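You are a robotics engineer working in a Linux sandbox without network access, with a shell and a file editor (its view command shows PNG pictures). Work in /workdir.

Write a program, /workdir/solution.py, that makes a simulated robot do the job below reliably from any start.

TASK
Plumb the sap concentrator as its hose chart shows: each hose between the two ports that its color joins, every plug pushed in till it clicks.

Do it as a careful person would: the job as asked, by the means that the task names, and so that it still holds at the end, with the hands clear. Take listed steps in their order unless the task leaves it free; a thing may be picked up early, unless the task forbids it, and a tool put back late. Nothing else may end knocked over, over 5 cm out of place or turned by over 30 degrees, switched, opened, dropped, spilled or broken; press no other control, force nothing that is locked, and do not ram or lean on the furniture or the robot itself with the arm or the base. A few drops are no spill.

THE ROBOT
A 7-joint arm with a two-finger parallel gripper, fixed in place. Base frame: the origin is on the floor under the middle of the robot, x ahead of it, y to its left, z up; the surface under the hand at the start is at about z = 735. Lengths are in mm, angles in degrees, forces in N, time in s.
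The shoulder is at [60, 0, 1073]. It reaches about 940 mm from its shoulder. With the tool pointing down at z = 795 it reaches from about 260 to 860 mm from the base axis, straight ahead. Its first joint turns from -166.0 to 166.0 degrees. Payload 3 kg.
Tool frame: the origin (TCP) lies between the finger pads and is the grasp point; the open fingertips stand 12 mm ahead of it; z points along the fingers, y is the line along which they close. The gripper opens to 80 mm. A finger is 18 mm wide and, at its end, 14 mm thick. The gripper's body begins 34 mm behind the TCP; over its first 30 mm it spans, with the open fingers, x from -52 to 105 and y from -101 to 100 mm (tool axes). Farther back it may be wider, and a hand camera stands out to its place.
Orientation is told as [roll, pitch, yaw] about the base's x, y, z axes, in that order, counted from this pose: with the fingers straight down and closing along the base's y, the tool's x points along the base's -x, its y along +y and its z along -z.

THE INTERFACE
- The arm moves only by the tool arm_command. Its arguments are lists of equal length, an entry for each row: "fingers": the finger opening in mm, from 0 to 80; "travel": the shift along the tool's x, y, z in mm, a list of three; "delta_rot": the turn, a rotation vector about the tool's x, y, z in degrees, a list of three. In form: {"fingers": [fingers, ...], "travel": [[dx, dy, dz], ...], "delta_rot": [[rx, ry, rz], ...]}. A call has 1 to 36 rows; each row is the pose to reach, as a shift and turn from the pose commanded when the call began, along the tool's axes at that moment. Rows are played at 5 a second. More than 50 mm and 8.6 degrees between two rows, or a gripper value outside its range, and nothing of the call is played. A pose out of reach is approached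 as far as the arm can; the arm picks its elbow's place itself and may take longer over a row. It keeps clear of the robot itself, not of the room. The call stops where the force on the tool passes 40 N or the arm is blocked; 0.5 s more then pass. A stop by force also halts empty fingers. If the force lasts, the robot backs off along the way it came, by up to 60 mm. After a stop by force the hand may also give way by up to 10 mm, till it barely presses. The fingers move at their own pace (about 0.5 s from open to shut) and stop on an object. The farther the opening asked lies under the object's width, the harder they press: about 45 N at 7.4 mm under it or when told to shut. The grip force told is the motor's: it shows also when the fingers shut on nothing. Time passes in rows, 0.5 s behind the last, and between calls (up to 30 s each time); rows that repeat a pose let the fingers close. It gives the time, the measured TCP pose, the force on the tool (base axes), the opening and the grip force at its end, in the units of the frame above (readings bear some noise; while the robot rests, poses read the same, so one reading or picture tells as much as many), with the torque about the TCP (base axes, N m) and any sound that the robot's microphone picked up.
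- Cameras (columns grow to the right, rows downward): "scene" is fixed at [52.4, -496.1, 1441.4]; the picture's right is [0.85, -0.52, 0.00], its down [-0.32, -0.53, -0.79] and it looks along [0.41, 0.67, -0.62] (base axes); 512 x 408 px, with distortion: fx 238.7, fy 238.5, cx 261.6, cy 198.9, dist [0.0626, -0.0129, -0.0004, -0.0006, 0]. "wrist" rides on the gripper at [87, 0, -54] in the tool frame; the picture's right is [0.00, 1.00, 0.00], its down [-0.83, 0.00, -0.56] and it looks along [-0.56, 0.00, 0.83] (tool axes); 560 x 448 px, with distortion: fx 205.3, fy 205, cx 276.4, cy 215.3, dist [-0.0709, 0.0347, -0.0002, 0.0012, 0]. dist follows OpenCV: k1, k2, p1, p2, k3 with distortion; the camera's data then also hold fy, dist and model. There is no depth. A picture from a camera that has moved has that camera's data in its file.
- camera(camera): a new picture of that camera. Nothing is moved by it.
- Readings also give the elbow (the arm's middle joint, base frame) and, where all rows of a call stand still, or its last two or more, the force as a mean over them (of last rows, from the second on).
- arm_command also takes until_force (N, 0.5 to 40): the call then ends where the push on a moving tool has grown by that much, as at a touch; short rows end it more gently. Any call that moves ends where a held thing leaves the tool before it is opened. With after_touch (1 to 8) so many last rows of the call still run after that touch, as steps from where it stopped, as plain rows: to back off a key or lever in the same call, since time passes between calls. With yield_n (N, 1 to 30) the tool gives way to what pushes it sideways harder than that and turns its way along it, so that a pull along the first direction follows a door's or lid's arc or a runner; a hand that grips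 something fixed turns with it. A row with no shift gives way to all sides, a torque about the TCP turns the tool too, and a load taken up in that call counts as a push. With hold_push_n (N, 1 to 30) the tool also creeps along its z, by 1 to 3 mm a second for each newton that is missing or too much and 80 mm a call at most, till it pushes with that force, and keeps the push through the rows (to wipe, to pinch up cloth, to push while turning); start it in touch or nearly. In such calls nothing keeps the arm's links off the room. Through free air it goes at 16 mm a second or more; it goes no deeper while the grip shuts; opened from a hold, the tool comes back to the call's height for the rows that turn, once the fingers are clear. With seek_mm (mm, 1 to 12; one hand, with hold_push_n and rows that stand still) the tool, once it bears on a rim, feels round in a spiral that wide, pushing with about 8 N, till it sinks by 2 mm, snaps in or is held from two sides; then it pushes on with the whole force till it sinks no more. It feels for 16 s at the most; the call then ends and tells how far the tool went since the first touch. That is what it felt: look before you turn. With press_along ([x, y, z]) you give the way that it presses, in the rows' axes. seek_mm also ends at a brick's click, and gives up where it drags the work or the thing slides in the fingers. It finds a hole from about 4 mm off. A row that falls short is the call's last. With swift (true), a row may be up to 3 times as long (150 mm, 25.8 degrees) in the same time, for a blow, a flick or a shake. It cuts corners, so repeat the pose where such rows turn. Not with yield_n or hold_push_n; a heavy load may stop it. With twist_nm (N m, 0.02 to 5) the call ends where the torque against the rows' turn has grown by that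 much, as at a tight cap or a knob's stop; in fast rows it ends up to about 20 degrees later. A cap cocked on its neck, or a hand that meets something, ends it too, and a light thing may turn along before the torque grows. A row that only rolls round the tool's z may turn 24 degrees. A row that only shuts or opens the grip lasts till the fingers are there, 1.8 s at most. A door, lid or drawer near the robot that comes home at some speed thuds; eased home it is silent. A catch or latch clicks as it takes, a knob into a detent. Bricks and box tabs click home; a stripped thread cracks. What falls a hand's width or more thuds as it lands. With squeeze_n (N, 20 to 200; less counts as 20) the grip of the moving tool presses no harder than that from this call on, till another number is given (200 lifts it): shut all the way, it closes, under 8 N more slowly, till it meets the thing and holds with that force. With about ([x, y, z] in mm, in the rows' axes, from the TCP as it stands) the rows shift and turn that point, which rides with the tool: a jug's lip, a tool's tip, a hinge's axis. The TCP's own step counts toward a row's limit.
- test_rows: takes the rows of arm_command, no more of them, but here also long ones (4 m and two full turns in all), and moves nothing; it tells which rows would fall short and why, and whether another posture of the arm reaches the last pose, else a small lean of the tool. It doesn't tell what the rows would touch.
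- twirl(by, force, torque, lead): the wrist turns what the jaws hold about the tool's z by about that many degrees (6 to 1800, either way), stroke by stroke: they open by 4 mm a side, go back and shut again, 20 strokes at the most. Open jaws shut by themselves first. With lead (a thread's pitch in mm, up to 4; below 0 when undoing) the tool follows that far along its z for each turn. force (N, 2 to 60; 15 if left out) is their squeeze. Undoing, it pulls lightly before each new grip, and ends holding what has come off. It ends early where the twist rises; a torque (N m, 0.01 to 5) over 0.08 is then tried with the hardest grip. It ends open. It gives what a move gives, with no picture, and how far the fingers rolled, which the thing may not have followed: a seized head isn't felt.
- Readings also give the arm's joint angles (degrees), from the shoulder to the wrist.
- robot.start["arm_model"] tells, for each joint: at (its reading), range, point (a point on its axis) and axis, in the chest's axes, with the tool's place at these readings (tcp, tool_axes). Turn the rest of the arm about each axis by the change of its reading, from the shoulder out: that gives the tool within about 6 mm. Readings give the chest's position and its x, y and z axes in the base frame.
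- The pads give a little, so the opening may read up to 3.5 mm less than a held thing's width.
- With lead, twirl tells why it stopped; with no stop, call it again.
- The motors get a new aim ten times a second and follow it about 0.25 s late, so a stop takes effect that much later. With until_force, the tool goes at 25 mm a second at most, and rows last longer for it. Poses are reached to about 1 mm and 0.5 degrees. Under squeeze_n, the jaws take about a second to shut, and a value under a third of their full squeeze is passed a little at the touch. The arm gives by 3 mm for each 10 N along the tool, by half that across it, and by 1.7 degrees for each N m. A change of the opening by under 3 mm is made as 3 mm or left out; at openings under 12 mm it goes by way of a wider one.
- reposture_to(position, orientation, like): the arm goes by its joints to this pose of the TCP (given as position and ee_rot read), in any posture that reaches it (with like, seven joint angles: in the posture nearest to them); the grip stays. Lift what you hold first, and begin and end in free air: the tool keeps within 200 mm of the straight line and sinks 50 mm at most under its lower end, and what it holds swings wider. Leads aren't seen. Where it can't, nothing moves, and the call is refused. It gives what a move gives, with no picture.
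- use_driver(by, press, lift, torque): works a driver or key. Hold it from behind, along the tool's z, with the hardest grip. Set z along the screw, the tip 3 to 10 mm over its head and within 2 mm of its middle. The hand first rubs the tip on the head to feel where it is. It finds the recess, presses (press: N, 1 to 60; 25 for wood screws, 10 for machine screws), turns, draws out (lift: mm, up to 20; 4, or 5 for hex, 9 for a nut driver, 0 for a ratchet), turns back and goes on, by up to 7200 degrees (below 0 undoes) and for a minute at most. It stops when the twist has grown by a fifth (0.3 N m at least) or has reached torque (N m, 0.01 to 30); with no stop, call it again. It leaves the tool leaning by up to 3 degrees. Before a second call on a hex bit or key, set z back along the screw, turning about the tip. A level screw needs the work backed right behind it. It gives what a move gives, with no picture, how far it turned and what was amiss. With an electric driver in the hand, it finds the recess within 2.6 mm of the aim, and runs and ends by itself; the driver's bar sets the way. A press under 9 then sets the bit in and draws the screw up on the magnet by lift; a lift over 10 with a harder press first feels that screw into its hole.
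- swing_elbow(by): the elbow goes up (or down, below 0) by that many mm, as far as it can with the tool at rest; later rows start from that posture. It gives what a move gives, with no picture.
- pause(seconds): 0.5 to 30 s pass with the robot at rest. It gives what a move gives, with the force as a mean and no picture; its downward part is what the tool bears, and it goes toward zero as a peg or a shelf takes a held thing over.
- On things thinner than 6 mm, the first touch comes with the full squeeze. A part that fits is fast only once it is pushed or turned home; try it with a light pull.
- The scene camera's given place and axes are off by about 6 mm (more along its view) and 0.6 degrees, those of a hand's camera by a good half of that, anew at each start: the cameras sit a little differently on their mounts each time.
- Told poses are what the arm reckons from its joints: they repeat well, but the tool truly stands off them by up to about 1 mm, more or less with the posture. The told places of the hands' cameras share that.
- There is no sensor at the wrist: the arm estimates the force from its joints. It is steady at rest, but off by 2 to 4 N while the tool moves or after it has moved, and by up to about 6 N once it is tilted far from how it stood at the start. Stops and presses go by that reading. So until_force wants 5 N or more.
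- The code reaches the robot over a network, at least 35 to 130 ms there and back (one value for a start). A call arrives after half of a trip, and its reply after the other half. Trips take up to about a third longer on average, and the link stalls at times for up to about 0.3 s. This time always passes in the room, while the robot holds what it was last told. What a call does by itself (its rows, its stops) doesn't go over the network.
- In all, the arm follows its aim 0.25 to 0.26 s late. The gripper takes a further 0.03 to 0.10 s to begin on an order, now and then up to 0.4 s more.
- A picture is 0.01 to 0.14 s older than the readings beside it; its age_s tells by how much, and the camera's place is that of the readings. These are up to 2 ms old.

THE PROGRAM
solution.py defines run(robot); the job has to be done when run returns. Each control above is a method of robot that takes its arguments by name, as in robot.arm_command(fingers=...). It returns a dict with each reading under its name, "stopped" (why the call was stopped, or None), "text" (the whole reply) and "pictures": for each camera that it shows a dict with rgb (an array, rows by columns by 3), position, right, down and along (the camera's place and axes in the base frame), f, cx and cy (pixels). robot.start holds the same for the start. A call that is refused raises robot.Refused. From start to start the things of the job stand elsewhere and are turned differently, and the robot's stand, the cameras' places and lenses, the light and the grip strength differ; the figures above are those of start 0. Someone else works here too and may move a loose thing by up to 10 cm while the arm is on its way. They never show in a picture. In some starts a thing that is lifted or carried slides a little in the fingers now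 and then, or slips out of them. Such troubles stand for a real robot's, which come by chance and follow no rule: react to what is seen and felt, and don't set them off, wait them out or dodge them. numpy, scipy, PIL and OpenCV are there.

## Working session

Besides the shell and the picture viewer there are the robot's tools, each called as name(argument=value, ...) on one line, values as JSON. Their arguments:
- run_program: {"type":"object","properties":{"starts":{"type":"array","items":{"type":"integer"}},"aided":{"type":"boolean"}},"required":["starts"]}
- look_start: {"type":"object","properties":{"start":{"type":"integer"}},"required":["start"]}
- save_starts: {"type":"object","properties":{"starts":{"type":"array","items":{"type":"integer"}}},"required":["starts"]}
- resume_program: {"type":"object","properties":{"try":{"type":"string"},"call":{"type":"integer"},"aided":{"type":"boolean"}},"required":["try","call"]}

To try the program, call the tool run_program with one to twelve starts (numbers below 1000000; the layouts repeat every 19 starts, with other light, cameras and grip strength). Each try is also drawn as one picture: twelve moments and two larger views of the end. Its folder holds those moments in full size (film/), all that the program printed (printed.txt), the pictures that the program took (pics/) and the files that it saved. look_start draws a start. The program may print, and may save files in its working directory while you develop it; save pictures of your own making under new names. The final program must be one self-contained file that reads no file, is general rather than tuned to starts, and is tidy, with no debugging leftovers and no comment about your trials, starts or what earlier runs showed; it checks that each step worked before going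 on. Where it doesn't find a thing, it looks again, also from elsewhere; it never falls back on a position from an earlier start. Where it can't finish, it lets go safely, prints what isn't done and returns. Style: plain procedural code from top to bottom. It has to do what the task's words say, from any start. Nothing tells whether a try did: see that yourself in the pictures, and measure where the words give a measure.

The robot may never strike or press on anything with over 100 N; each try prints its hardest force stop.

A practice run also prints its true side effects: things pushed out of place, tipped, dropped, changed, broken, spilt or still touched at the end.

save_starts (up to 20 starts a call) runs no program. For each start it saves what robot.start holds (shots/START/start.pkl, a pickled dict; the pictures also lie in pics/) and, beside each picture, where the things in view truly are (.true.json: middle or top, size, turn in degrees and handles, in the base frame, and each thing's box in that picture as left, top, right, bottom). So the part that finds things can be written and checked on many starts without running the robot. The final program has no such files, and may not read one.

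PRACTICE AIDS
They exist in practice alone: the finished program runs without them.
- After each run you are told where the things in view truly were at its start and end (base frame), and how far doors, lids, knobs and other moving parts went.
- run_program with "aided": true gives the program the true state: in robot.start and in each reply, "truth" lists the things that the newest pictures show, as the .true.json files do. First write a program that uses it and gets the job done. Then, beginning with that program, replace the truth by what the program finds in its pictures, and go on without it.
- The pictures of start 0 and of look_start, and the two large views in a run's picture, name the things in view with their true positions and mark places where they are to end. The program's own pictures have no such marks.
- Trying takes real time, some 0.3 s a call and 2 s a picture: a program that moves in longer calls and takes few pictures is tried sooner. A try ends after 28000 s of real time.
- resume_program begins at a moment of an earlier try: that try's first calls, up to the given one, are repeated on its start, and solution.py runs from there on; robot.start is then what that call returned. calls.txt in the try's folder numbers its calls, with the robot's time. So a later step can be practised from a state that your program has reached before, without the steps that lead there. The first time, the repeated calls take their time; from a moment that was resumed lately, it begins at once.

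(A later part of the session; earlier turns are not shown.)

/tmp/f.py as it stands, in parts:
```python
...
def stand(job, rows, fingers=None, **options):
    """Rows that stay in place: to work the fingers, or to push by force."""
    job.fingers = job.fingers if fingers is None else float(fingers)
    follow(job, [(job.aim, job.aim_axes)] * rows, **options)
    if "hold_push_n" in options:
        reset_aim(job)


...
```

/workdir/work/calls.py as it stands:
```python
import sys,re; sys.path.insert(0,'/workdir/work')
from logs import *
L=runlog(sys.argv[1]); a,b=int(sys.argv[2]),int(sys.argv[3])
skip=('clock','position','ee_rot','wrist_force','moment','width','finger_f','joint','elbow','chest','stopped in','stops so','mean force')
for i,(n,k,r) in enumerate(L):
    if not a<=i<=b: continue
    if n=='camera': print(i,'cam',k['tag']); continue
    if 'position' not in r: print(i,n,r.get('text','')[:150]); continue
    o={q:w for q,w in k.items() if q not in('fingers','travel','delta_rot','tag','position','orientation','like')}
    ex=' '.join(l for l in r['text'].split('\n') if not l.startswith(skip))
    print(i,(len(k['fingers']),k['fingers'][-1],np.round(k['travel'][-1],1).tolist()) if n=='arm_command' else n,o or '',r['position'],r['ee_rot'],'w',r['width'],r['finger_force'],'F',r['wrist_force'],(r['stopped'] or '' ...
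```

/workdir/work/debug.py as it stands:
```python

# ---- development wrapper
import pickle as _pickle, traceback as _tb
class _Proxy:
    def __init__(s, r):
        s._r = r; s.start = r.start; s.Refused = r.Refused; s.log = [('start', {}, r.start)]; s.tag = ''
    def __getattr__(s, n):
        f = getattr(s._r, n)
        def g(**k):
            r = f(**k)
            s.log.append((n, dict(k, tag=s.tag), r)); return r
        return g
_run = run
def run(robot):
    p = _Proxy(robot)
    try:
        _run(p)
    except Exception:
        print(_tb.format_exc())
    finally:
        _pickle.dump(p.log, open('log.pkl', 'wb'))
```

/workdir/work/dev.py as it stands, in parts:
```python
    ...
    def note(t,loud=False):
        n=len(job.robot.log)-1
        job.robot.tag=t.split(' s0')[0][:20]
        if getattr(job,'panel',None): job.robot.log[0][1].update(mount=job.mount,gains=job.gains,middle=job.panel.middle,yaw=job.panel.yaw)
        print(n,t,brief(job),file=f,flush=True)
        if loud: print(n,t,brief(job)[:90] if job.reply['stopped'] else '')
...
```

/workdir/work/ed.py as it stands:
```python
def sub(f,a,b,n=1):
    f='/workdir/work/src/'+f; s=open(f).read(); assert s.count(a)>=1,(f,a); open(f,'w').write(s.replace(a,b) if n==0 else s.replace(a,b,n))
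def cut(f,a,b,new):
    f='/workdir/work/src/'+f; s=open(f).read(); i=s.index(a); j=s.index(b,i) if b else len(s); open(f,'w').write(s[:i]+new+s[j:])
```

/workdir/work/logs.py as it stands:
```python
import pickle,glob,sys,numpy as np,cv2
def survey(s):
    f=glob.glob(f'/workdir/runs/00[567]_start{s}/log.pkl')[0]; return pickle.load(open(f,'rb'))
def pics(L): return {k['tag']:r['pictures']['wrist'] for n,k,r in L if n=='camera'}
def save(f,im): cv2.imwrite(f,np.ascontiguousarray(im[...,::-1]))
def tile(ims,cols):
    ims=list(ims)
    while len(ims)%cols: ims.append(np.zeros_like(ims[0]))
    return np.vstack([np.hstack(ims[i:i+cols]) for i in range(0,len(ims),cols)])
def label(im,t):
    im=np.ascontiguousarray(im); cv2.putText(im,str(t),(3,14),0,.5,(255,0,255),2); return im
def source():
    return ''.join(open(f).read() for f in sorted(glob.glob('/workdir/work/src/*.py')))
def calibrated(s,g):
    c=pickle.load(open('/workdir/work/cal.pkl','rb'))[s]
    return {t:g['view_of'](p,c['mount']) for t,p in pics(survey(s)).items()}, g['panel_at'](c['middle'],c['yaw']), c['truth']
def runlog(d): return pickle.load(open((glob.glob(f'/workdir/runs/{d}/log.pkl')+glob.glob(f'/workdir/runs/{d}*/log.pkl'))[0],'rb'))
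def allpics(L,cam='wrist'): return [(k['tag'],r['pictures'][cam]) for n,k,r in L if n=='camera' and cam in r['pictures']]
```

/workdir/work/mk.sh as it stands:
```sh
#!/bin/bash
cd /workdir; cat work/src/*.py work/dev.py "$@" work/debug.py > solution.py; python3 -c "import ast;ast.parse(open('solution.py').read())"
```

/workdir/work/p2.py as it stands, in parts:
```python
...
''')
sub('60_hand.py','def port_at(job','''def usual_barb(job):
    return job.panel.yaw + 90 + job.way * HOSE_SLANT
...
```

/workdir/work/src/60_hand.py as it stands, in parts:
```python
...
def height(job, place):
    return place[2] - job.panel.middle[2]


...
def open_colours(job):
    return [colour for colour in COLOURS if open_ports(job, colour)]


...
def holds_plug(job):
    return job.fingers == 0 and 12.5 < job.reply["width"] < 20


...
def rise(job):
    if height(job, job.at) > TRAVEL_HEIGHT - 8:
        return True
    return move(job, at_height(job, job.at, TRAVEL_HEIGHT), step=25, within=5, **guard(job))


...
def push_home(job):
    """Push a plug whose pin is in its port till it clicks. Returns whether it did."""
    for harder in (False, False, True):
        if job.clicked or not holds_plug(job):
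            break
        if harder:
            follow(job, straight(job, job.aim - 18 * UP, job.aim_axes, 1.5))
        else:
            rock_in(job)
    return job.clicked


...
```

run_program(starts=[76,79,82,83,84,85], aided=true)

```text
start 76: the program ran to its end; ended at 501 s after 299 calls; force stops 0; side effects: none; picture: runs/036_start76/film.png
truly, at the start (base frame, mm): white hose middle [353.0, 646.0, 751.0]; white hose plug middle [268.0, 616.0, 766.0], turned -46.0 degrees; white hose plug middle [318.0, 564.0, 766.0], turned -48.0 degrees; yellow hose middle [441.0, 554.0, 751.0]; yellow hose plug middle [357.0, 523.0, 766.0], turned -46.0 degrees; yellow hose plug middle [406.0, 471.0, 766.0], turned -47.0 degrees; green hose middle [529.0, 461.0, 751.0]; green hose plug middle [445.0, 430.0, 766.0], turned -47.0 degrees; green hose plug middle [494.0, 378.0, 766.0], turned -47.0 degrees; blue hose middle [617.0, 368.0, 751.0]; blue hose plug middle [533.0, 337.0, 766.0], turned -47.0 degrees; blue hose plug middle [582.0, 285.0, 766.0], turned -47.0 degrees; red hose middle [705.0, 275.0, 751.0]; red hose plug middle [620.0, 244.0, 766.0], turned -47.0 degrees; red hose plug middle [670.0, 192.0, 766.0], turned -47.0 degrees; hose rest middle [466.0, 401.0, 748.0], turned -47.0 degrees
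truly, at the end (base frame, mm): white hose middle [311.0, 567.0, 770.0]; white hose plug middle [243.0, 533.0, 766.0], turned -7.0 degrees; white hose plug middle [324.0, 451.0, 766.0], turned 9.0 degrees; yellow hose middle [357.0, 524.0, 773.0]; yellow hose plug middle [287.0, 489.0, 766.0], turned -7.0 degrees; yellow hose plug middle [369.0, 407.0, 766.0], turned -7.0 degrees; green hose middle [480.0, 403.0, 770.0]; green hose plug middle [407.0, 369.0, 766.0], turned -7.0 degrees; green hose plug middle [489.0, 287.0, 766.0], turned -7.0 degrees; blue hose middle [542.0, 333.0, 773.0]; blue hose plug middle [451.0, 325.0, 766.0], turned -7.0 degrees; blue hose plug middle [571.0, 205.0, 766.0], turned -7.0 degrees; red hose middle [642.0, 252.0, 768.0]; red hose plug middle [531.0, 246.0, 766.0], turned -71.0 degrees; red hose plug middle [617.0, 160.0, 766.0], turned -55.0 degrees; hose rest middle [464.0, 401.0, 748.0], turned -47.0 degrees
drops {9, 5}
133 DROP pick green 
133 snag 
219 DROP pick red 
219 snag 
238 pick red s0.78 yaw -12 h18 
247 held s0.67 [ 1.7 -0.2 -0. ] p-1 z21 true [ 1. -1. -1.] t12 
252 missed 
258 held s0.72 [ 7.2  0.3 -0.5] p17 z19 true [ 3. -1. -1.] t13 
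All ten plugs have clicked into their ports.

start 79: the program ran to its end; ended at 649 s after 399 calls; force stops 1, the hardest at 40 N; side effects: none; picture: runs/036_start79/film.png
truly, at the start (base frame, mm): white hose middle [231.0, 739.0, 769.0]; white hose plug middle [183.0, 741.0, 766.0], turned -54.0 degrees; white hose plug middle [226.0, 683.0, 766.0], turned -53.0 degrees; yellow hose middle [348.0, 662.0, 767.0]; yellow hose plug middle [259.0, 638.0, 766.0], turned -53.0 degrees; yellow hose plug middle [302.0, 580.0, 766.0], turned -54.0 degrees; green hose middle [412.0, 548.0, 750.0]; green hose plug middle [335.0, 535.0, 766.0], turned -53.0 degrees; green hose plug middle [378.0, 477.0, 766.0], turned -54.0 degrees; blue hose middle [495.0, 450.0, 751.0]; blue hose plug middle [412.0, 432.0, 766.0], turned -53.0 degrees; blue hose plug middle [455.0, 374.0, 766.0], turned -53.0 degrees; red hose middle [575.0, 349.0, 751.0]; red hose plug middle [488.0, 329.0, 766.0], turned -53.0 degrees; red hose plug middle [531.0, 272.0, 766.0], turned -53.0 degrees; hose rest middle [353.0, 503.0, 748.0], turned -53.0 degrees
truly, at the end (base frame, mm): white hose middle [147.0, 608.0, 765.0]; white hose plug middle [102.0, 604.0, 766.0], turned -7.0 degrees; white hose plug middle [184.0, 522.0, 766.0], turned -7.0 degrees; yellow hose middle [213.0, 597.0, 767.0]; yellow hose plug middle [146.0, 560.0, 766.0], turned -7.0 degrees; yellow hose plug middle [227.0, 478.0, 766.0], turned -7.0 degrees; green hose middle [313.0, 466.0, 751.0]; green hose plug middle [265.0, 440.0, 766.0], turned -7.0 degrees; green hose plug middle [348.0, 357.0, 768.0], turned -11.0 degrees; blue hose middle [398.0, 404.0, 771.0]; blue hose plug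 middle [310.0, 396.0, 766.0], turned -6.0 degrees; blue hose plug middle [430.0, 276.0, 766.0], turned -7.0 degrees; red hose middle [501.0, 321.0, 771.0]; red hose plug middle [390.0, 316.0, 766.0], turned -79.0 degrees; red hose plug middle [475.0, 231.0, 766.0], turned -51.0 degrees; hose rest middle [355.0, 499.0, 748.0], turned -53.0 degrees
drops {4, 6}
115 DROP pick green 
115 snag 
149 loose green s0.55 uvh [-4. 78. -2.] tilt 27 top 13 barb 139 el 17 
203 loose green s0.65 uvh [ 38. -11.  10.] tilt 73 top -140 barb 130 el 1 
203 plan 95 pinch 49 slant 61 [4.  0.  5.5] 24.0 wall (120, -68, 0, 90) 
221 held s0.78 [ 8.3  0.8 -0. ] p5 z31 true [ 5. -0. -0.] t8 
256 DROP pick blue 
256 snag 
288 loose blue s0.61 uvh [110.  60.  -5.] tilt 35 top 13 barb 127 el 16 
288 plan 52 pinch 51 slant 9 [0.76486655 0.         5.5       ] 24.0 wall None 
300 held s0.79 [ 8.6 -0.1  0. ] p7 z31 true [10.  1. -1.] t8 
All ten plugs have clicked into their ports.

start 82: the program ran to its end; ended at 637 s after 381 calls; force stops 0; side effects: none; picture: runs/036_start82/film.png
truly, at the start (base frame, mm): white hose middle [388.0, 685.0, 751.0]; white hose plug middle [300.0, 659.0, 766.0], turned -43.0 degrees; white hose plug middle [352.0, 609.0, 766.0], turned -44.0 degrees; yellow hose middle [482.0, 595.0, 751.0]; yellow hose plug middle [393.0, 571.0, 766.0], turned -43.0 degrees; yellow hose plug middle [445.0, 521.0, 766.0], turned -44.0 degrees; green hose middle [574.0, 506.0, 751.0]; green hose plug middle [486.0, 483.0, 766.0], turned -43.0 degrees; green hose plug middle [538.0, 433.0, 766.0], turned -44.0 degrees; blue hose middle [666.0, 417.0, 751.0]; blue hose plug middle [579.0, 395.0, 766.0], turned -43.0 degrees; blue hose plug middle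 [631.0, 345.0, 766.0], turned -44.0 degrees; red hose middle [759.0, 328.0, 751.0]; red hose plug middle [672.0, 307.0, 766.0], turned -43.0 degrees; red hose plug middle [724.0, 257.0, 766.0], turned -44.0 degrees
truly, at the end (base frame, mm): white hose middle [350.0, 600.0, 770.0]; white hose plug middle [279.0, 568.0, 766.0], turned -9.0 degrees; white hose plug middle [359.0, 486.0, 766.0], turned 12.0 degrees; yellow hose middle [398.0, 554.0, 773.0]; yellow hose plug middle [322.0, 524.0, 766.0], turned -6.0 degrees; yellow hose plug middle [404.0, 442.0, 766.0], turned -7.0 degrees; green hose middle [520.0, 434.0, 771.0]; green hose plug middle [443.0, 404.0, 766.0], turned -7.0 degrees; green hose plug middle [525.0, 322.0, 766.0], turned -7.0 degrees; blue hose middle [580.0, 365.0, 772.0]; blue hose plug middle [486.0, 360.0, 766.0], turned -8.0 degrees; blue hose plug middle [606.0, 240.0, 766.0], turned -5.0 degrees; red hose middle [687.0, 255.0, 765.0]; red hose plug middle [567.0, 279.0, 766.0], turned -99.0 degrees; red hose plug middle [653.0, 195.0, 766.0], turned -71.0 degrees; hose rest middle [510.0, 453.0, 748.0], turned -44.0 degrees
drops {8, 6}
30 held s0.24 [-0.2 -0.5 -0. ] p-0 z21 true [ 0.  0. 20.] t14 
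34 missed t=53.6 uvh=[-263.7    0.3   59.9] w=15.6 F=[0.6, 1.5, 1.9] stopped in row 2: the force on 
39 held s0.74 [ 1.5 -1.1 -0.2] p11 z40 true [1. 0. 0.] t12 
60 held s0.32 [ 4.6 -1.2 -0. ] p1 z21 true [ 8. -0.  7.] t4 
83 held s0.53 [12.3 -1.3 -0. ] p0 z21 true [-0.  1. 16.] t0 
87 missed t=144.2 uvh=[-210.3    9.5   57.5] w=15.6 F=[-1.4, 0.2, 1.1] stopped in row 2: the force o
92 held s0.71 [ 0.6 -0.9 -0. ] p-3 z38 true [-0.  1. -0.] t1 
173 DROP pick blue 
173 snag 
205 loose blue s0.54 uvh [59. 93. 22.] tilt 12 top 112 barb 98 el -12 
205 plan 9 pinch 7 slant -0 [0. 0. 0.] 21.0 wall None 
242 pick blue s0.75 yaw 72 h8 
251 held s0.59 [ 4.2 -0.3 -0.1] p-6 z22 true [-4.  1.  7.] t3 
253 missed t=415.4 uvh=[198.    2.4  48.8] w=16.0 F=[-2.5, 0.8, 1.7] stopped in row 3: the force on t
258 held s0.67 [-1.4 -0.9 -0.1] p-7 z29 true [-3.  1.  0.] t3 
280 DROP pick red 
280 snag 
312 loose red s0.31 uvh [264.  60.  -2.] tilt 13 top -96 barb 60 el 12 
312 plan 12 pinch 10 slant -0 [0. 0. 0.] 21.0 wall None 
All ten plugs have clicked into their ports.

start 83: the program ran to its end; ended at 512 s after 315 calls; force stops 0; side effects: none; picture: runs/036_start83/film.png
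truly, at the start (base frame, mm): white hose middle [402.0, 754.0, 751.0]; white hose plug middle [320.0, 728.0, 766.0], turned -45.0 degrees; white hose plug middle [371.0, 676.0, 766.0], turned -46.0 degrees; yellow hose middle [492.0, 663.0, 751.0]; yellow hose plug middle [410.0, 636.0, 766.0], turned -45.0 degrees; yellow hose plug middle [460.0, 585.0, 766.0], turned -46.0 degrees; green hose middle [582.0, 572.0, 751.0]; green hose plug middle [500.0, 545.0, 766.0], turned -45.0 degrees; green hose plug middle [550.0, 494.0, 766.0], turned -46.0 degrees; blue hose middle [672.0, 481.0, 751.0]; blue hose plug middle [589.0, 454.0, 766.0], turned -45.0 degrees; blue hose plug middle [640.0, 402.0, 766.0], turned -46.0 degrees; red hose middle [762.0, 390.0, 751.0]; red hose plug middle [679.0, 362.0, 766.0], turned -45.0 degrees; red hose plug middle [729.0, 311.0, 766.0], turned -46.0 degrees; hose rest middle [521.0, 516.0, 748.0], turned -46.0 degrees
truly, at the end (base frame, mm): white hose middle [342.0, 674.0, 764.0]; white hose plug middle [280.0, 639.0, 766.0], turned -22.0 degrees; white hose plug middle [361.0, 557.0, 766.0], turned -12.0 degrees; yellow hose middle [392.0, 628.0, 772.0]; yellow hose plug middle [322.0, 595.0, 766.0], turned -7.0 degrees; yellow hose plug middle [405.0, 513.0, 766.0], turned -15.0 degrees; green hose middle [513.0, 509.0, 771.0]; green hose plug middle [443.0, 475.0, 766.0], turned -7.0 degrees; green hose plug middle [525.0, 393.0, 766.0], turned -7.0 degrees; blue hose middle [574.0, 440.0, 772.0]; blue hose plug middle [486.0, 431.0, 766.0], turned -7.0 degrees; blue hose plug middle [607.0, 311.0, 766.0], turned -7.0 degrees; red hose middle [674.0, 360.0, 772.0]; red hose plug middle [567.0, 352.0, 766.0], turned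 -67.0 degrees; red hose plug middle [652.0, 267.0, 766.0], turned -43.0 degrees; hose rest middle [528.0, 503.0, 748.0], turned -45.0 degrees
drops {0, 2}
29 DROP pick white 
29 snag 
76 DROP pick white 
76 snag 
109 loose white s0.50 uvh [-195.   83.   24.] tilt 13 top 125 barb 164 el -10 
109 plan 21 pinch 16 slant -2 [0. 0. 5.] 21.0 wall None 
121 held s0.83 [ 1.7  0.8 -0. ] p-3 z25 true [ 1. -1.  1.] t1 
All ten plugs have clicked into their ports.

start 84: the program ran to its end; ended at 603 s after 365 calls; force stops 0; side effects: none; picture: runs/036_start84/film.png
truly, at the start (base frame, mm): white hose middle [402.0, 604.0, 751.0]; white hose plug middle [323.0, 568.0, 766.0], turned -42.0 degrees; white hose plug middle [377.0, 520.0, 766.0], turned -42.0 degrees; yellow hose middle [497.0, 517.0, 751.0]; yellow hose plug middle [419.0, 482.0, 766.0], turned -42.0 degrees; yellow hose plug middle [473.0, 434.0, 766.0], turned -42.0 degrees; green hose middle [590.0, 430.0, 750.0]; green hose plug middle [515.0, 397.0, 766.0], turned -42.0 degrees; green hose plug middle [568.0, 349.0, 766.0], turned -42.0 degrees; blue hose middle [684.0, 343.0, 750.0]; blue hose plug middle [610.0, 312.0, 766.0], turned -42.0 degrees; blue hose plug middle [664.0, 264.0, 766.0], turned -42.0 degrees; red hose middle [777.0, 255.0, 750.0]; red hose plug middle [706.0, 227.0, 766.0], turned -42.0 degrees; red hose plug middle [759.0, 179.0, 766.0], turned -42.0 degrees
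truly, at the end (base frame, mm): white hose middle [341.0, 534.0, 764.0]; white hose plug middle [278.0, 498.0, 766.0], turned -7.0 degrees; white hose plug middle [360.0, 416.0, 766.0], turned -7.0 degrees; yellow hose middle [391.0, 487.0, 771.0]; yellow hose plug middle [322.0, 454.0, 766.0], turned -7.0 degrees; yellow hose plug middle [405.0, 372.0, 766.0], turned -14.0 degrees; green hose middle [508.0, 367.0, 771.0]; green hose plug middle [443.0, 333.0, 766.0], turned -7.0 degrees; green hose plug middle [525.0, 251.0, 766.0], turned -7.0 degrees; blue hose middle [567.0, 297.0, 769.0]; blue hose plug middle [486.0, 290.0, 766.0], turned -6.0 degrees; blue hose plug middle [606.0, 170.0, 766.0], turned -6.0 degrees; red hose middle [673.0, 206.0, 768.0]; red hose plug middle [567.0, 209.0, 766.0], turned -83.0 degrees; red hose plug middle [652.0, 126.0, 766.0], turned -44.0 degrees; hose rest middle [539.0, 369.0, 748.0], turned -42.0 degrees
drops {9, 2}
70 DROP pick yellow 
70 snag 
102 loose yellow s0.47 uvh [-124.   66.   -3.] tilt 18 top -177 barb 57 el 11 
102 plan 45 pinch 36 slant 2 [0.21920915 0.         5.5       ] 24.0 wall None 
114 held s0.78 [11.  -0.2 -0.6] p18 z30 true [ 8. -1.  0.] t17 
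290 DROP pick red 
290 snag 
324 loose red s0.42 uvh [170.  76.  -2.] tilt 19 top -167 barb 54 el 15 
324 plan 26 pinch 23 slant 3 [0.   0.   6.25] 21.0 wall None 
334 held s0.54 [ 2.3  0.6 -0. ] p4 z26 true [ 0.  0. -0.] t2 
All ten plugs have clicked into their ports.

start 85: the program ran to its end; ended at 506 s after 331 calls; force stops 0; side effects: none; picture: runs/036_start85/film.png
truly, at the start (base frame, mm): white hose middle [359.0, 568.0, 751.0]; white hose plug middle [278.0, 529.0, 766.0], turned -40.0 degrees; white hose plug middle [333.0, 482.0, 766.0], turned -41.0 degrees; yellow hose middle [457.0, 481.0, 751.0]; yellow hose plug middle [376.0, 446.0, 766.0], turned -41.0 degrees; yellow hose plug middle [431.0, 399.0, 766.0], turned -41.0 degrees; green hose middle [552.0, 396.0, 751.0]; green hose plug middle [473.0, 363.0, 766.0], turned -41.0 degrees; green hose plug middle [528.0, 316.0, 766.0], turned -41.0 degrees; blue hose middle [646.0, 309.0, 750.0]; blue hose plug middle [571.0, 280.0, 766.0], turned -40.0 degrees; blue hose plug middle [625.0, 233.0, 766.0], turned -41.0 degrees; red hose middle [741.0, 223.0, 751.0]; red hose plug middle [668.0, 196.0, 766.0], turned -40.0 degrees; red hose plug middle [723.0, 149.0, 766.0], turned -41.0 degrees
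truly, at the end (base frame, mm): white hose middle [316.0, 497.0, 770.0]; white hose plug middle [243.0, 462.0, 766.0], turned -7.0 degrees; white hose plug middle [325.0, 380.0, 766.0], turned -8.0 degrees; yellow hose middle [358.0, 452.0, 772.0]; yellow hose plug middle [287.0, 418.0, 766.0], turned -7.0 degrees; yellow hose plug middle [369.0, 336.0, 766.0], turned -11.0 degrees; green hose middle [476.0, 331.0, 771.0]; green hose plug middle [407.0, 298.0, 766.0], turned -7.0 degrees; green hose plug middle [489.0, 216.0, 766.0], turned -7.0 degrees; blue hose middle [535.0, 261.0, 769.0]; blue hose plug middle [451.0, 254.0, 766.0], turned -7.0 degrees; blue hose plug middle [571.0, 134.0, 766.0], turned -8.0 degrees; red hose middle [639.0, 163.0, 767.0]; red hose plug middle [531.0, 173.0, 766.0], turned -91.0 degrees; red hose plug middle [616.0, 90.0, 766.0], turned -43.0 degrees; hose rest middle [499.0, 334.0, 748.0], turned -41.0 degrees
drops {1, 6}
54 DROP pick white 
54 snag 
88 loose white None 
94 loose white s0.48 uvh [-199.   55.   -2.] tilt 11 top -6 barb 131 el 8 
94 plan 25 pinch 25 slant 1 [0.12960825 0.         5.5       ] 24.0 wall None 
108 held s0.85 [-0.5  0.1  0. ] p-1 z29 true [-3. -0. -0.] t3 
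215 DROP pick blue 
215 snag 
242 held s0.82 [-4.1 -0.7 -0. ] p-1 z21 true [ 1. -0. -6.] t4 
All ten plugs have clicked into their ports.
```

```bash
cd /workdir/work; cat track.py; cut -c1-150 ../runs/036_start79/notes.txt | sed -n 18,50p; python3 - <<'E'
import sys; sys.path.insert(0,'/workdir/work')
from logs import *
L=runlog('036_start79')
last=None
for i,(n,k,r) in enumerate(L):
    for t in r.get('truth',[]):
        if t['name']=='green hose plug' and np.linalg.norm(np.array(t['centre'][:2])-[348,357])<12:
            s=(tuple(t['centre']),t['tilt'],t['yaw'])
            if s!=last: print(i,s)
            last=s
E
```

```text
import sys; sys.path.insert(0,'/workdir/work')
from logs import *
exec(source())
# track.py RUN name a b : true places of things in each picture
L=runlog(sys.argv[1]); c=L[0][1]; P=panel_at(c['middle'],c['yaw']); a,b=int(sys.argv[3]),int(sys.argv[4])
f=lambda p: np.round([(np.array(p)-P.middle)@P.u,(np.array(p)-P.middle)@P.v,p[2]-P.middle[2]]).astype(int).tolist()
for i,(n,k,r) in enumerate(L):
    if 'position' in r: at=r
    if not a<=i<=b: continue
    if n=='camera': print(i,f(at['position']),round(wrap(at['ee_rot'][2]-P.yaw-90)),at['wrist_force'],[(t['name'][:6],f(t['centre']),t.get('tilt'),round(wrap(t.get('yaw',0)-P.yaw))) for t in r.get('truth',[]) if any(x in t['name'] for x in sys.argv[2].split(','))])
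98 port 3 True d20.1 t=166.6 uvh=[-85.5  -1.3  19.9] w=16.6 F=[0.1, 0.5, 1.2] stopped in row 2: it sank and bears again, or is held from two sides; th
103 above 0.82 1.00 t=172.3 uvh=[-53.2 170.7  94.4] w=30.6 F=[-0.2, 1.2, 2.6]  
105 pick green s0.78 yaw -9 h0 t=173.5 uvh=[-51.8 115.7  79.2] w=30.6 F=[0.2, 1.7, 0.2]  
115 DROP pick green t=191.2 uvh=[-41.4  56.4  84.9] w=0.0 F=[2.1, 3.0, 0.8]  mean force: [2.06, 2.96, 0.91]
115 snag t=191.2 uvh=[-41.4  56.4  84.9] w=0.0 F=[2.1, 3.0, 0.8]  mean force: [2.06, 2.96, 0.91]
130 stock gbbrr [4, 5, 6, 7, 8, 9] t=206.8 uvh=[-310.1   80.7  160. ] w=79.8 F=[0.9, 0.3, -0.7]  
149 loose green s0.55 uvh [-4. 78. -2.] tilt 27 top 13 barb 139 el 17 t=225.4 uvh=[ 0.1 70.8 85.2] w=79.8 F=[-0.6, 1.6, 0.2]  
151 above 0.73 1.00 t=229.9 uvh=[ 20.6 170.6  95.3] w=30.6 F=[-0.4, 2.7, -0.6]  
153 pick green s0.73 yaw 30 h-0 t=231.6 uvh=[ 20.9 103.5  80.3] w=30.6 F=[-0.2, 1.1, 0.9]  
159 lay [85.  0.  0.] barb 123 -> [ 64.6 -28.9   0.2] t=250.1 uvh=[ 20.5 104.6 299.1] w=16.6 F=[-0.6, 0.6, 0.2]  
163 held s0.76 [ 1.4 -0.7 -0. ] p1 z21 true [ 0.  0. -0.] t0 t=268.4 uvh=[84.2 -0.4 83.9] w=16.6 F=[1.2, 0.7, 1.4]  
170 port 6 True d18.6 t=278.6 uvh=[83.8  0.5 22.4] w=16.6 F=[0.2, 0.3, 3.0] stopped in row 2: the force on the tool passed its limit at 40 N (the read
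185 stock bbrr [4, 7, 8, 9] t=294.8 uvh=[-309.9   80.2  159.1] w=79.8 F=[1.7, 0.5, 0.9]  stops so far: 1, the hardest at 40 N
203 loose green s0.65 uvh [ 38. -11.  10.] tilt 73 top -140 barb 130 el 1 t=312.0 uvh=[ 31.8 -22.1  84.6] w=79.8 F=[0.7, 1.0, 0.2]  stops so far: 1, t
203 plan 95 pinch 49 slant 61 [4.  0.  5.5] 24.0 wall (120, -68, 0, 90) t=312.0 uvh=[ 31.8 -22.1  84.6] w=79.8 F=[0.7, 1.0, 0.2]  stops so far: 1, the
210 shove -1.1 t=329.0 uvh=[ 23.6 -29.   19.5] w=15.8 F=[-0.9, 0.0, 1.9]  mean force: [-0.72, -0.05, 1.89] stops so far: 1, the hardest at 40 N
221 held s0.78 [ 8.3  0.8 -0. ] p5 z31 true [ 5. -0. -0.] t8 t=362.7 uvh=[-25.9 -12.9  85.3] w=15.6 F=[0.1, -0.6, -0.3]  stops so far: 1, the hardest 
228 port 4 True d20.6 t=383.7 uvh=[-37.2  -4.5  30.6] w=15.6 F=[0.9, 0.7, 2.8] stopped in row 2: it sank and bears again, or is held from two sides; t
243 stock bbrr [5, 7, 8, 9] t=402.1 uvh=[-310.2   80.5  159.3] w=80.0 F=[-1.0, 2.8, -0.1]  stops so far: 1, the hardest at 40 N
245 above 0.84 1.00 t=406.8 uvh=[ 78.4 170.4  94.9] w=30.7 F=[-0.2, 0.9, 0.0]  stops so far: 1, the hardest at 40 N
247 pick blue s0.82 yaw -6 h0 t=408.1 uvh=[76.3 95.4 79.5] w=30.7 F=[0.3, -1.1, 0.7]  stops so far: 1, the hardest at 40 N
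256 DROP pick blue t=424.1 uvh=[54.5 48.2 85. ] w=0.0 F=[-0.5, 1.8, -0.3]  mean force: [-0.43, 1.74, -0.29] stops so far: 1, the hardest at 40 N
256 snag t=424.1 uvh=[54.5 48.2 85. ] w=0.0 F=[-0.5, 1.8, -0.3]  mean force: [-0.43, 1.74, -0.29] stops so far: 1, the hardest at 40 N
270 stock brr [5, 7, 8, 9] t=438.8 uvh=[-311.    78.8  159.1] w=79.8 F=[0.5, 0.4, -1.1]  stops so far: 1, the hardest at 40 N
288 loose blue s0.61 uvh [110.  60.  -5.] tilt 35 top 13 barb 127 el 16 t=456.7 uvh=[115.7  54.1  85.4] w=79.8 F=[2.1, 0.9, -0.2]  stops so far: 1, th
288 plan 52 pinch 51 slant 9 [0.76486655 0.         5.5       ] 24.0 wall None t=456.7 uvh=[115.7  54.1  85.4] w=79.8 F=[2.1, 0.9, -0.2]  stops so far
300 held s0.79 [ 8.6 -0.1  0. ] p7 z31 true [10.  1. -1.] t8 t=487.5 uvh=[28.5 14.5 85.2] w=15.7 F=[0.2, -0.4, 0.6]  stops so far: 1, the hardest at 4
305 port 5 True d20.0 t=500.1 uvh=[38.4  6.4 30.5] w=15.6 F=[0.8, -0.4, 1.0] stopped in row 2: it sank and bears again, or is held from two sides; the
320 stock brr [7, 8, 9] t=516.5 uvh=[-310.1   79.5  159.7] w=80.0 F=[-0.2, 1.2, -0.9]  stops so far: 1, the hardest at 40 N
322 above 0.71 1.00 t=521.3 uvh=[149.1 162.9  94.6] w=30.7 F=[0.1, -0.3, 0.1]  stops so far: 1, the hardest at 40 N
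324 pick blue s0.75 yaw 72 h0 t=524.2 uvh=[150.1  85.4  79.8] w=30.7 F=[0.4, 1.4, -0.5]  stops so far: 1, the hardest at 40 N
333 held s0.78 [ 1.7 -0.5 -0. ] p-1 z22 true [-1.  0. -0.] t0 t=539.8 uvh=[2.011e+02 2.000e-01 8.460e+01] w=16.6 F=[-1.7, 3.1, -2.1]  stops so far: 1,
340 port 8 True d20.2 t=551.8 uvh=[200.6  -1.1  21.5] w=16.6 F=[-0.7, -0.2, 4.1] stopped in row 2: it sank and bears again, or is held from two sides;
162 ((348.0, 357.0, 829.0), 0, -12.0)
164 ((348.0, 359.0, 805.0), 0, -12.0)
165 ((349.0, 359.0, 806.0), 0, -12.0)
167 ((348.0, 358.0, 790.0), 0, -12.0)
168 ((348.0, 359.0, 789.0), 1, -12.0)
169 ((349.0, 359.0, 788.0), 0, -12.0)
170 ((348.0, 358.0, 768.0), 1, -12.0)
171 ((348.0, 358.0, 768.0), 0, -12.0)
211 ((348.0, 357.0, 768.0), 0, -12.0)
212 ((348.0, 357.0, 768.0), 1, -12.0)
217 ((348.0, 357.0, 768.0), 1, -11.0)
```

```bash
cd /workdir/work; python3 calls.py 036_start79 163 172; python3 - <<'E'
import sys; sys.path.insert(0,'/workdir/work')
from logs import *
L=runlog('036_start79'); print(L[170][2]['text'])
import glob,re,collections
c=collections.Counter()
for f in glob.glob('/workdir/runs/03[2-6]*/notes.txt'):
    for l in open(f):
        m=re.match(r'\d+ port (\d) (\w+) d([\d.]+).*?F=\[.*?\] (.*)',l)
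        if m:
            k=re.sub(r'\d+','',m.group(4))[:60]; c[k[:45]]+=1
            if float(m.group(3))<19.6 or 'sank' not in k: print(f.split('/')[-2],l[:170].strip())
print(c)
E
```

```text
163 cam lay [85.  0.  0.] ba
164 (3, 0.0, [-1.9, 0.9, 24.1])  [347.0, 354.3, 820.8] [0.1, -0.1, 77.9] w 16.6 44.3 F [0.6, 1.6, -0.2]  
165 (2, 0.0, [-0.2, -0.9, -1.1])  [348.5, 354.4, 821.8] [0.1, -0.1, 77.9] w 16.6 44.2 F [0.6, 1.0, -0.4]  
166 (2, 0.0, [0.2, 0.5, -0.1])  [348.5, 354.3, 821.8] [0.1, -0.1, 77.9] w 16.6 44.4 F [0.6, 1.0, -0.4]  
167 (3, 0.0, [0.1, 0.5, 16.9]) {'until_force': 7} [347.3, 354.0, 805.8] [0.1, -0.1, 77.9] w 16.6 43.6 F [-0.7, -0.4, 2.1]  
168 (2, 0.0, [-0.4, -0.6, 0.9]) {'until_force': 7} [347.4, 354.5, 805.0] [-0.2, 0.5, 77.9] w 16.6 44.1 F [-1.3, -0.4, 1.5]  
169 (2, 0.0, [0.1, -0.6, 0.1]) {'until_force': 7} [348.7, 354.2, 803.9] [0.1, -0.2, 77.9] w 16.6 44.2 F [-1.1, 0.3, 0.9]  
170 (2, 0.0, [0.0, 0.0, 0.0]) {'hold_push_n': 30, 'seek_mm': 4, 'press_along': [0.003490651415223732, -0.0017453177327606355, 0.9999923845803572]} [347.9, 353.5, 783.3] [0.4, -0.3, 77.9] w 16.6 43.7 F [0.2, 0.3, 3.0] stopped in row 2: the force on the tool passed its limit at 40 N (the  the tool went since the first touch: [0.0, -0.5, -15.3] heard: snap
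171 (3, 31.0, [0.0, 0.0, 0.0])  [347.9, 353.6, 783.3] [0.4, -0.3, 77.9] w 30.6 0.1 F [1.2, 1.1, 1.4]  
172 (3, 31.0, [-0.0, 0.0, -35.0])  [348.0, 353.1, 817.7] [0.4, -0.3, 77.8] w 30.6 0.1 F [-2.0, 1.0, -0.7]  
clock: 278.6
position: [347.9, 353.5, 783.3]
ee_rot: [0.4, -0.3, 77.9]
wrist_force: [0.2, 0.3, 3.0]
mean force: [-1.02, -0.3, 9.84]
moment: [-0.02, -0.08, 0.08]
width: 16.6
finger_force: 43.7
joint angles: [34.8, 21.4, 13.0, 144.0, -15.6, 15.7, -16.0]
elbow: [206.0, 124.0, 1338.0]
joints allow a turn about the tool's z of: [190.0, -230.0]
the tool went since the first touch: [0.0, -0.5, -15.3]
chest position: [-0.1, -0.1, 1072.9]
chest axes: [[1.0, 0.0, 0.0001], [0.0, 1.0, 0.0001], [-0.0001, -0.0001, 1.0]]
heard: snap
stops so far: 1, the hardest at 40 N
stopped in row 2: the force on the tool passed its limit at 40 N (the readings are from after the stop); the commanded pose is now the measured one
032_start33 281 port 0 True d22.8 t=478.1 uvh=[-261.1    2.1   29.8] w=15.7 F=[-1.4, -1.2, 28.7]  heard: snap
032_start39 56 port 9 True d23.0 t=88.3 uvh=[260.9  -0.5  18. ] w=16.6 F=[-3.5, -2.5, 30.5]  heard: snap
036_start83 298 port 7 True d21.4 t=488.9 uvh=[140.2   0.4  20.1] w=16.7 F=[-2.3, -1.3, 31.2]  heard: snap
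036_start82 43 port 0 True d22.9 t=75.9 uvh=[-259.    -7.    36.1] w=15.6 F=[0.2, 0.5, 26.1]  heard: snap
036_start82 67 port 2 True d14.9 t=115.8 uvh=[-153.7    3.2   26.1] w=16.0 F=[-2.2, 0.5, 2.8] stopped in row 2: it sank and bears again, or is held from two sides; the commanded pose
033_start62 142 port 6 True d22.3 t=235.2 uvh=[84.  -0.9 18.2] w=16.6 F=[2.9, -1.6, 29.1]  heard: snap
033_start62 214 port 5 True d22.5 t=345.8 uvh=[29.   0.9 18.5] w=16.6 F=[1.4, -1.0, 29.6]  heard: snap
034_start64 116 port 4 True d19.4 t=203.3 uvh=[-30.5  -0.2  21.4] w=16.4 F=[-2.0, 1.4, -0.2] stopped in row 2: it sank and bears again, or is held from two sides; the commanded pose
034_start66 102 port 1 True d21.5 t=166.1 uvh=[-200.1   -0.8   19.8] w=16.6 F=[-1.3, -1.0, 30.0]  heard: snap
034_start66 168 port 8 True d19.5 t=268.5 uvh=[ 2.015e+02 -2.000e-01  2.130e+01] w=16.6 F=[-0.6, 0.1, 0.8] stopped in row 2: it sank and bears again, or is held from two sides; the c
034_start66 188 port 5 True d21.4 t=305.5 uvh=[31.2 -0.4 19.4] w=16.6 F=[-1.4, -3.3, 29.7]  heard: snap
036_start76 262 port 9 True d19.4 t=443.9 uvh=[261.1  -0.   18.7] w=16.6 F=[-0.3, 1.0, 2.3] stopped in row 2: it sank and bears again, or is held from two sides; the commanded pose i
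036_start84 122 port 3 True d19.0 t=201.0 uvh=[-85.9  -0.   30.5] w=15.7 F=[-1.6, 0.3, 27.3]  heard: snap
036_start84 250 port 5 True d22.0 t=421.9 uvh=[31.1 -0.3 19. ] w=16.6 F=[-2.6, 0.0, 29.3]  heard: snap
033_start56 219 port 9 True d19.9 t=384.8 uvh=[258.6  -9.3  27.6] w=15.8 F=[-1.9, 1.8, 28.3]  heard: snap stops so far: 1, the hardest at 40 N
036_start79 170 port 6 True d18.6 t=278.6 uvh=[83.8  0.5 22.4] w=16.6 F=[0.2, 0.3, 3.0] stopped in row 2: the force on the tool passed its limit at 40 N (the readings are from after
036_start79 382 port 7 True d21.1 t=625.9 uvh=[137.6  -0.5  19.3] w=16.6 F=[-0.8, -0.6, 30.4]  heard: snap stops so far: 1, the hardest at 40 N
034_start52 282 port 0 True d24.7 t=474.5 uvh=[-263.9   -1.4   30.5] w=15.6 F=[1.3, 3.4, 26.4]  heard: snap
Counter({'stopped in row : it sank and bears again, or ': 216, ' heard: snap': 11, ' heard: snap stops so far: , the hardest at  ': 2, 'stopped in row : the force on the tool passed': 1})
```

```bash
cd /workdir/work; python3 - <<'E'
from ed import *
sub('60_hand.py','''    """Push a plug whose pin is in its port till it clicks. Returns whether it did."""
    for harder in (False, False, True):
        if job.clicked or not holds_plug(job):
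            break
''','''    """Push a plug whose pin is in its port till it clicks and sinks no more. Returns whether it clicked."""
    for harder in (False, False, True):
        cut_short = "passed its limit" in job.reply["text"]
        if (job.clicked and not cut_short) or not holds_plug(job):
            break
''')
E
cat > e16.py <<'E'

# ---- fault injection: the rest is not where it was seen
_connect=connect
_S=SimpleNamespace(n=0,rng=None)
def connect(job,colour):
    if _S.rng is None: _S.rng=np.random.default_rng(int(job.robot.start['pictures']['wrist']['rgb'].sum())%100000)
    _S.n+=1
    if _S.n%3==1 and _S.n<14:
        d=_S.rng.uniform(5,100)*job.rest.u*_S.rng.choice([-1,1])*_S.rng.choice([1,0.3])+_S.rng.uniform(-30,30)*job.rest.v*_S.rng.choice([1,0.3])
        job.rest.middle=job.rest.middle+d
        for p in job.standing: p.foot=p.foot+d
        job.note(f'SHIFT {d@job.rest.u:.0f} {d@job.rest.v:.0f}',True)
    _connect(job,colour)
E
./mk.sh /workdir/work/e16.py
```

```text
(no output)
```

run_program(starts=[86,88,89], aided=true)

```text
start 86: the program ran to its end; ended at 526 s after 335 calls; force stops 0; side effects: none; picture: runs/037_start86/film.png
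truly, at the start (base frame, mm): white hose middle [329.0, 687.0, 751.0]; white hose plug middle [244.0, 662.0, 766.0], turned -44.0 degrees; white hose plug middle [296.0, 612.0, 766.0], turned -44.0 degrees; yellow hose middle [420.0, 596.0, 751.0]; yellow hose plug middle [336.0, 573.0, 766.0], turned -44.0 degrees; yellow hose plug middle [387.0, 522.0, 766.0], turned -45.0 degrees; green hose middle [511.0, 507.0, 751.0]; green hose plug middle [427.0, 483.0, 766.0], turned -44.0 degrees; green hose plug middle [478.0, 432.0, 766.0], turned -45.0 degrees; blue hose middle [602.0, 417.0, 750.0]; blue hose plug middle [518.0, 393.0, 766.0], turned -44.0 degrees; blue hose plug middle [570.0, 343.0, 766.0], turned -45.0 degrees; red hose middle [693.0, 327.0, 751.0]; red hose plug middle [609.0, 304.0, 766.0], turned -44.0 degrees; red hose plug middle [661.0, 253.0, 766.0], turned -45.0 degrees; hose rest middle [449.0, 454.0, 748.0], turned -44.0 degrees
truly, at the end (base frame, mm): white hose middle [258.0, 606.0, 769.0]; white hose plug middle [208.0, 568.0, 766.0], turned -6.0 degrees; white hose plug middle [289.0, 486.0, 766.0], turned 6.0 degrees; yellow hose middle [323.0, 555.0, 774.0]; yellow hose plug middle [252.0, 524.0, 766.0], turned -7.0 degrees; yellow hose plug middle [334.0, 442.0, 766.0], turned -7.0 degrees; green hose middle [442.0, 436.0, 771.0]; green hose plug middle [372.0, 404.0, 766.0], turned -7.0 degrees; green hose plug middle [454.0, 322.0, 766.0], turned -7.0 degrees; blue hose middle [505.0, 366.0, 772.0]; blue hose plug middle [416.0, 360.0, 766.0], turned -8.0 degrees; blue hose plug middle [536.0, 240.0, 766.0], turned -7.0 degrees; red hose middle [612.0, 265.0, 763.0]; red hose plug middle [496.0, 280.0, 766.0], turned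 -83.0 degrees; red hose plug middle [581.0, 196.0, 766.0], turned -48.0 degrees; hose rest middle [442.0, 458.0, 748.0], turned -45.0 degrees
17 SHIFT 17 13 
21 pick white s0.38 yaw 129 h16 
25 pick failed 
54 held s0.63 [ 5.8  0.9 -0. ] p3 z21 true [-2.  0.  6.] t13 
58 missed t=88.3 uvh=[-267.6    6.1   46.1] w=15.8 F=[0.6, 0.1, 1.6] stopped in row 3: the force on 
63 held s0.65 [ 0.8  0.8 -0.2] p10 z26 true [-2.  0. -0.] t13 
92 SHIFT 68 8 
95 above 0.00 0.00 
95 not there 
144 SHIFT -9 -28 
147 above 0.00 0.00 
147 not there 
171 held s0.33 [13.9  0.2 -0. ] p0 z21 true [-2. -1. 19.] t1 
175 missed t=271.8 uvh=[-39.5  12.1  59.2] w=15.3 F=[0.5, 0.1, 0.2] stopped in row 1: the force on th
180 held s0.69 [ 1.   0.6 -0. ] p-2 z39 true [-1. -0.  0.] t2 
206 SHIFT 74 23 
209 above 0.00 0.00 
209 not there 
259 SHIFT -19 -4 
269 pick failed t=421.9 uvh=[273.1  97.2  46.4] w=0.0 F=[-0.5, 0.1, -0.5] stopped in row 4: the held thing
All ten plugs have clicked into their ports.

start 88: the program ran to its end; ended at 456 s after 295 calls; force stops 0; side effects: none; picture: runs/037_start88/film.png
truly, at the start (base frame, mm): white hose middle [347.0, 539.0, 750.0]; white hose plug middle [279.0, 510.0, 766.0], turned -50.0 degrees; white hose plug middle [326.0, 455.0, 766.0], turned -50.0 degrees; yellow hose middle [433.0, 443.0, 751.0]; yellow hose plug middle [362.0, 412.0, 766.0], turned -50.0 degrees; yellow hose plug middle [409.0, 358.0, 766.0], turned -50.0 degrees; green hose middle [519.0, 347.0, 751.0]; green hose plug middle [445.0, 315.0, 766.0], turned -50.0 degrees; green hose plug middle [491.0, 260.0, 766.0], turned -50.0 degrees; blue hose middle [613.0, 243.0, 751.0]; blue hose plug middle [527.0, 217.0, 766.0], turned -49.0 degrees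; blue hose plug middle [574.0, 162.0, 766.0], turned -50.0 degrees; red hose middle [696.0, 146.0, 751.0]; red hose plug middle [611.0, 120.0, 766.0], turned -50.0 degrees; red hose plug middle [657.0, 65.0, 766.0], turned -50.0 degrees; hose rest middle [464.0, 284.0, 748.0], turned -50.0 degrees
truly, at the end (base frame, mm): white hose middle [261.0, 462.0, 765.0]; white hose plug middle [208.0, 427.0, 766.0], turned -7.0 degrees; white hose plug middle [290.0, 345.0, 766.0], turned -7.0 degrees; yellow hose middle [313.0, 417.0, 771.0]; yellow hose plug middle [252.0, 383.0, 766.0], turned -8.0 degrees; yellow hose plug middle [335.0, 301.0, 766.0], turned -23.0 degrees; green hose middle [433.0, 301.0, 771.0]; green hose plug middle [372.0, 263.0, 766.0], turned -7.0 degrees; green hose plug middle [454.0, 181.0, 766.0], turned -7.0 degrees; blue hose middle [505.0, 228.0, 774.0]; blue hose plug middle [416.0, 219.0, 766.0], turned -6.0 degrees; blue hose plug middle [536.0, 99.0, 766.0], turned -7.0 degrees; red hose middle [601.0, 153.0, 769.0]; red hose plug middle [495.0, 140.0, 766.0], turned -55.0 degrees; red hose plug middle [581.0, 54.0, 766.0], turned -51.0 degrees; hose rest middle [464.0, 283.0, 748.0], turned -50.0 degrees
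17 SHIFT -13 -18 
19 above 0.21 0.19 
19 not there 
71 SHIFT 39 -6 
74 above 0.01 0.02 
74 not there 
130 SHIFT -65 5 
133 above 0.00 0.00 
133 not there 
184 SHIFT -29 2 
187 above 0.00 0.00 
187 not there 
238 SHIFT -10 7 
All ten plugs have clicked into their ports.

start 89: the program ran to its end; ended at 518 s after 338 calls; force stops 0; side effects: none; picture: runs/037_start89/film.png
truly, at the start (base frame, mm): white hose middle [302.0, 682.0, 751.0]; white hose plug middle [223.0, 639.0, 766.0], turned -38.0 degrees; white hose plug middle [280.0, 595.0, 766.0], turned -38.0 degrees; yellow hose middle [412.0, 592.0, 751.0]; yellow hose plug middle [325.0, 561.0, 766.0], turned -38.0 degrees; yellow hose plug middle [382.0, 517.0, 766.0], turned -38.0 degrees; green hose middle [511.0, 510.0, 751.0]; green hose plug middle [426.0, 483.0, 766.0], turned -37.0 degrees; green hose plug middle [483.0, 439.0, 766.0], turned -38.0 degrees; blue hose middle [608.0, 426.0, 750.0]; blue hose plug middle [528.0, 405.0, 766.0], turned -37.0 degrees; blue hose plug middle [585.0, 361.0, 766.0], turned -37.0 degrees; red hose middle [704.0, 341.0, 752.0]; red hose plug middle [629.0, 327.0, 766.0], turned -37.0 degrees; red hose plug middle [686.0, 283.0, 766.0], turned -37.0 degrees; hose rest middle [452.0, 457.0, 748.0], turned -38.0 degrees
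truly, at the end (base frame, mm): white hose middle [277.0, 602.0, 769.0]; white hose plug middle [208.0, 568.0, 766.0], turned -7.0 degrees; white hose plug middle [289.0, 486.0, 766.0], turned 9.0 degrees; yellow hose middle [329.0, 553.0, 773.0]; yellow hose plug middle [252.0, 524.0, 766.0], turned -7.0 degrees; yellow hose plug middle [334.0, 442.0, 766.0], turned -7.0 degrees; green hose middle [449.0, 430.0, 771.0]; green hose plug middle [372.0, 404.0, 766.0], turned -7.0 degrees; green hose plug middle [454.0, 322.0, 766.0], turned -7.0 degrees; blue hose middle [502.0, 359.0, 764.0]; blue hose plug middle [416.0, 360.0, 766.0], turned -6.0 degrees; blue hose plug middle [536.0, 240.0, 766.0], turned -7.0 degrees; red hose middle [599.0, 256.0, 754.0]; red hose plug middle [496.0, 279.0, 766.0], turned -95.0 degrees; red hose plug middle [581.0, 197.0, 766.0], turned -35.0 degrees; hose rest middle [455.0, 456.0, 748.0], turned -38.0 degrees
17 SHIFT 86 9 
21 pick white s0.25 yaw -51 h11 
26 pick failed 
79 SHIFT 54 0 
82 above 0.00 0.02 
82 not there 
136 SHIFT -12 7 
161 above 0.23 0.40 
171 pick failed 
206 SHIFT 2 9 
268 SHIFT 86 -8 
271 above 0.05 0.21 
284 pick failed 
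All ten plugs have clicked into their ports.
```

```bash
cd /workdir/work; cat > e17.py <<'E'

# ---- fault injection: drops while the hose with the loose plug is handled
_travel=travel
_S=SimpleNamespace(n=0,drop=None)
def travel(job,to,axes,fingers=None):
    if _S.drop is None:
        _S.rng=np.random.default_rng(int(job.robot.start['pictures']['wrist']['rgb'].sum())%100000)
        _S.drop=int(_S.rng.choice([0,1])); print('drop',_S.drop)
    if holds_plug(job) and height(job,job.at)<60 and job.robot.tag.startswith(('pick','plan','shove')) and len(open_colours(job))==1:
        _S.n+=1
        if _S.n-1==_S.drop:
            rise(job)
            tag=job.robot.tag
            stand(job,6,24); stand(job,3,0); job.note('DROP '+tag,True)
            return False
    return _travel(job,to,axes,fingers)
E
./mk.sh /workdir/work/e17.py
```

```text
(no output)
```

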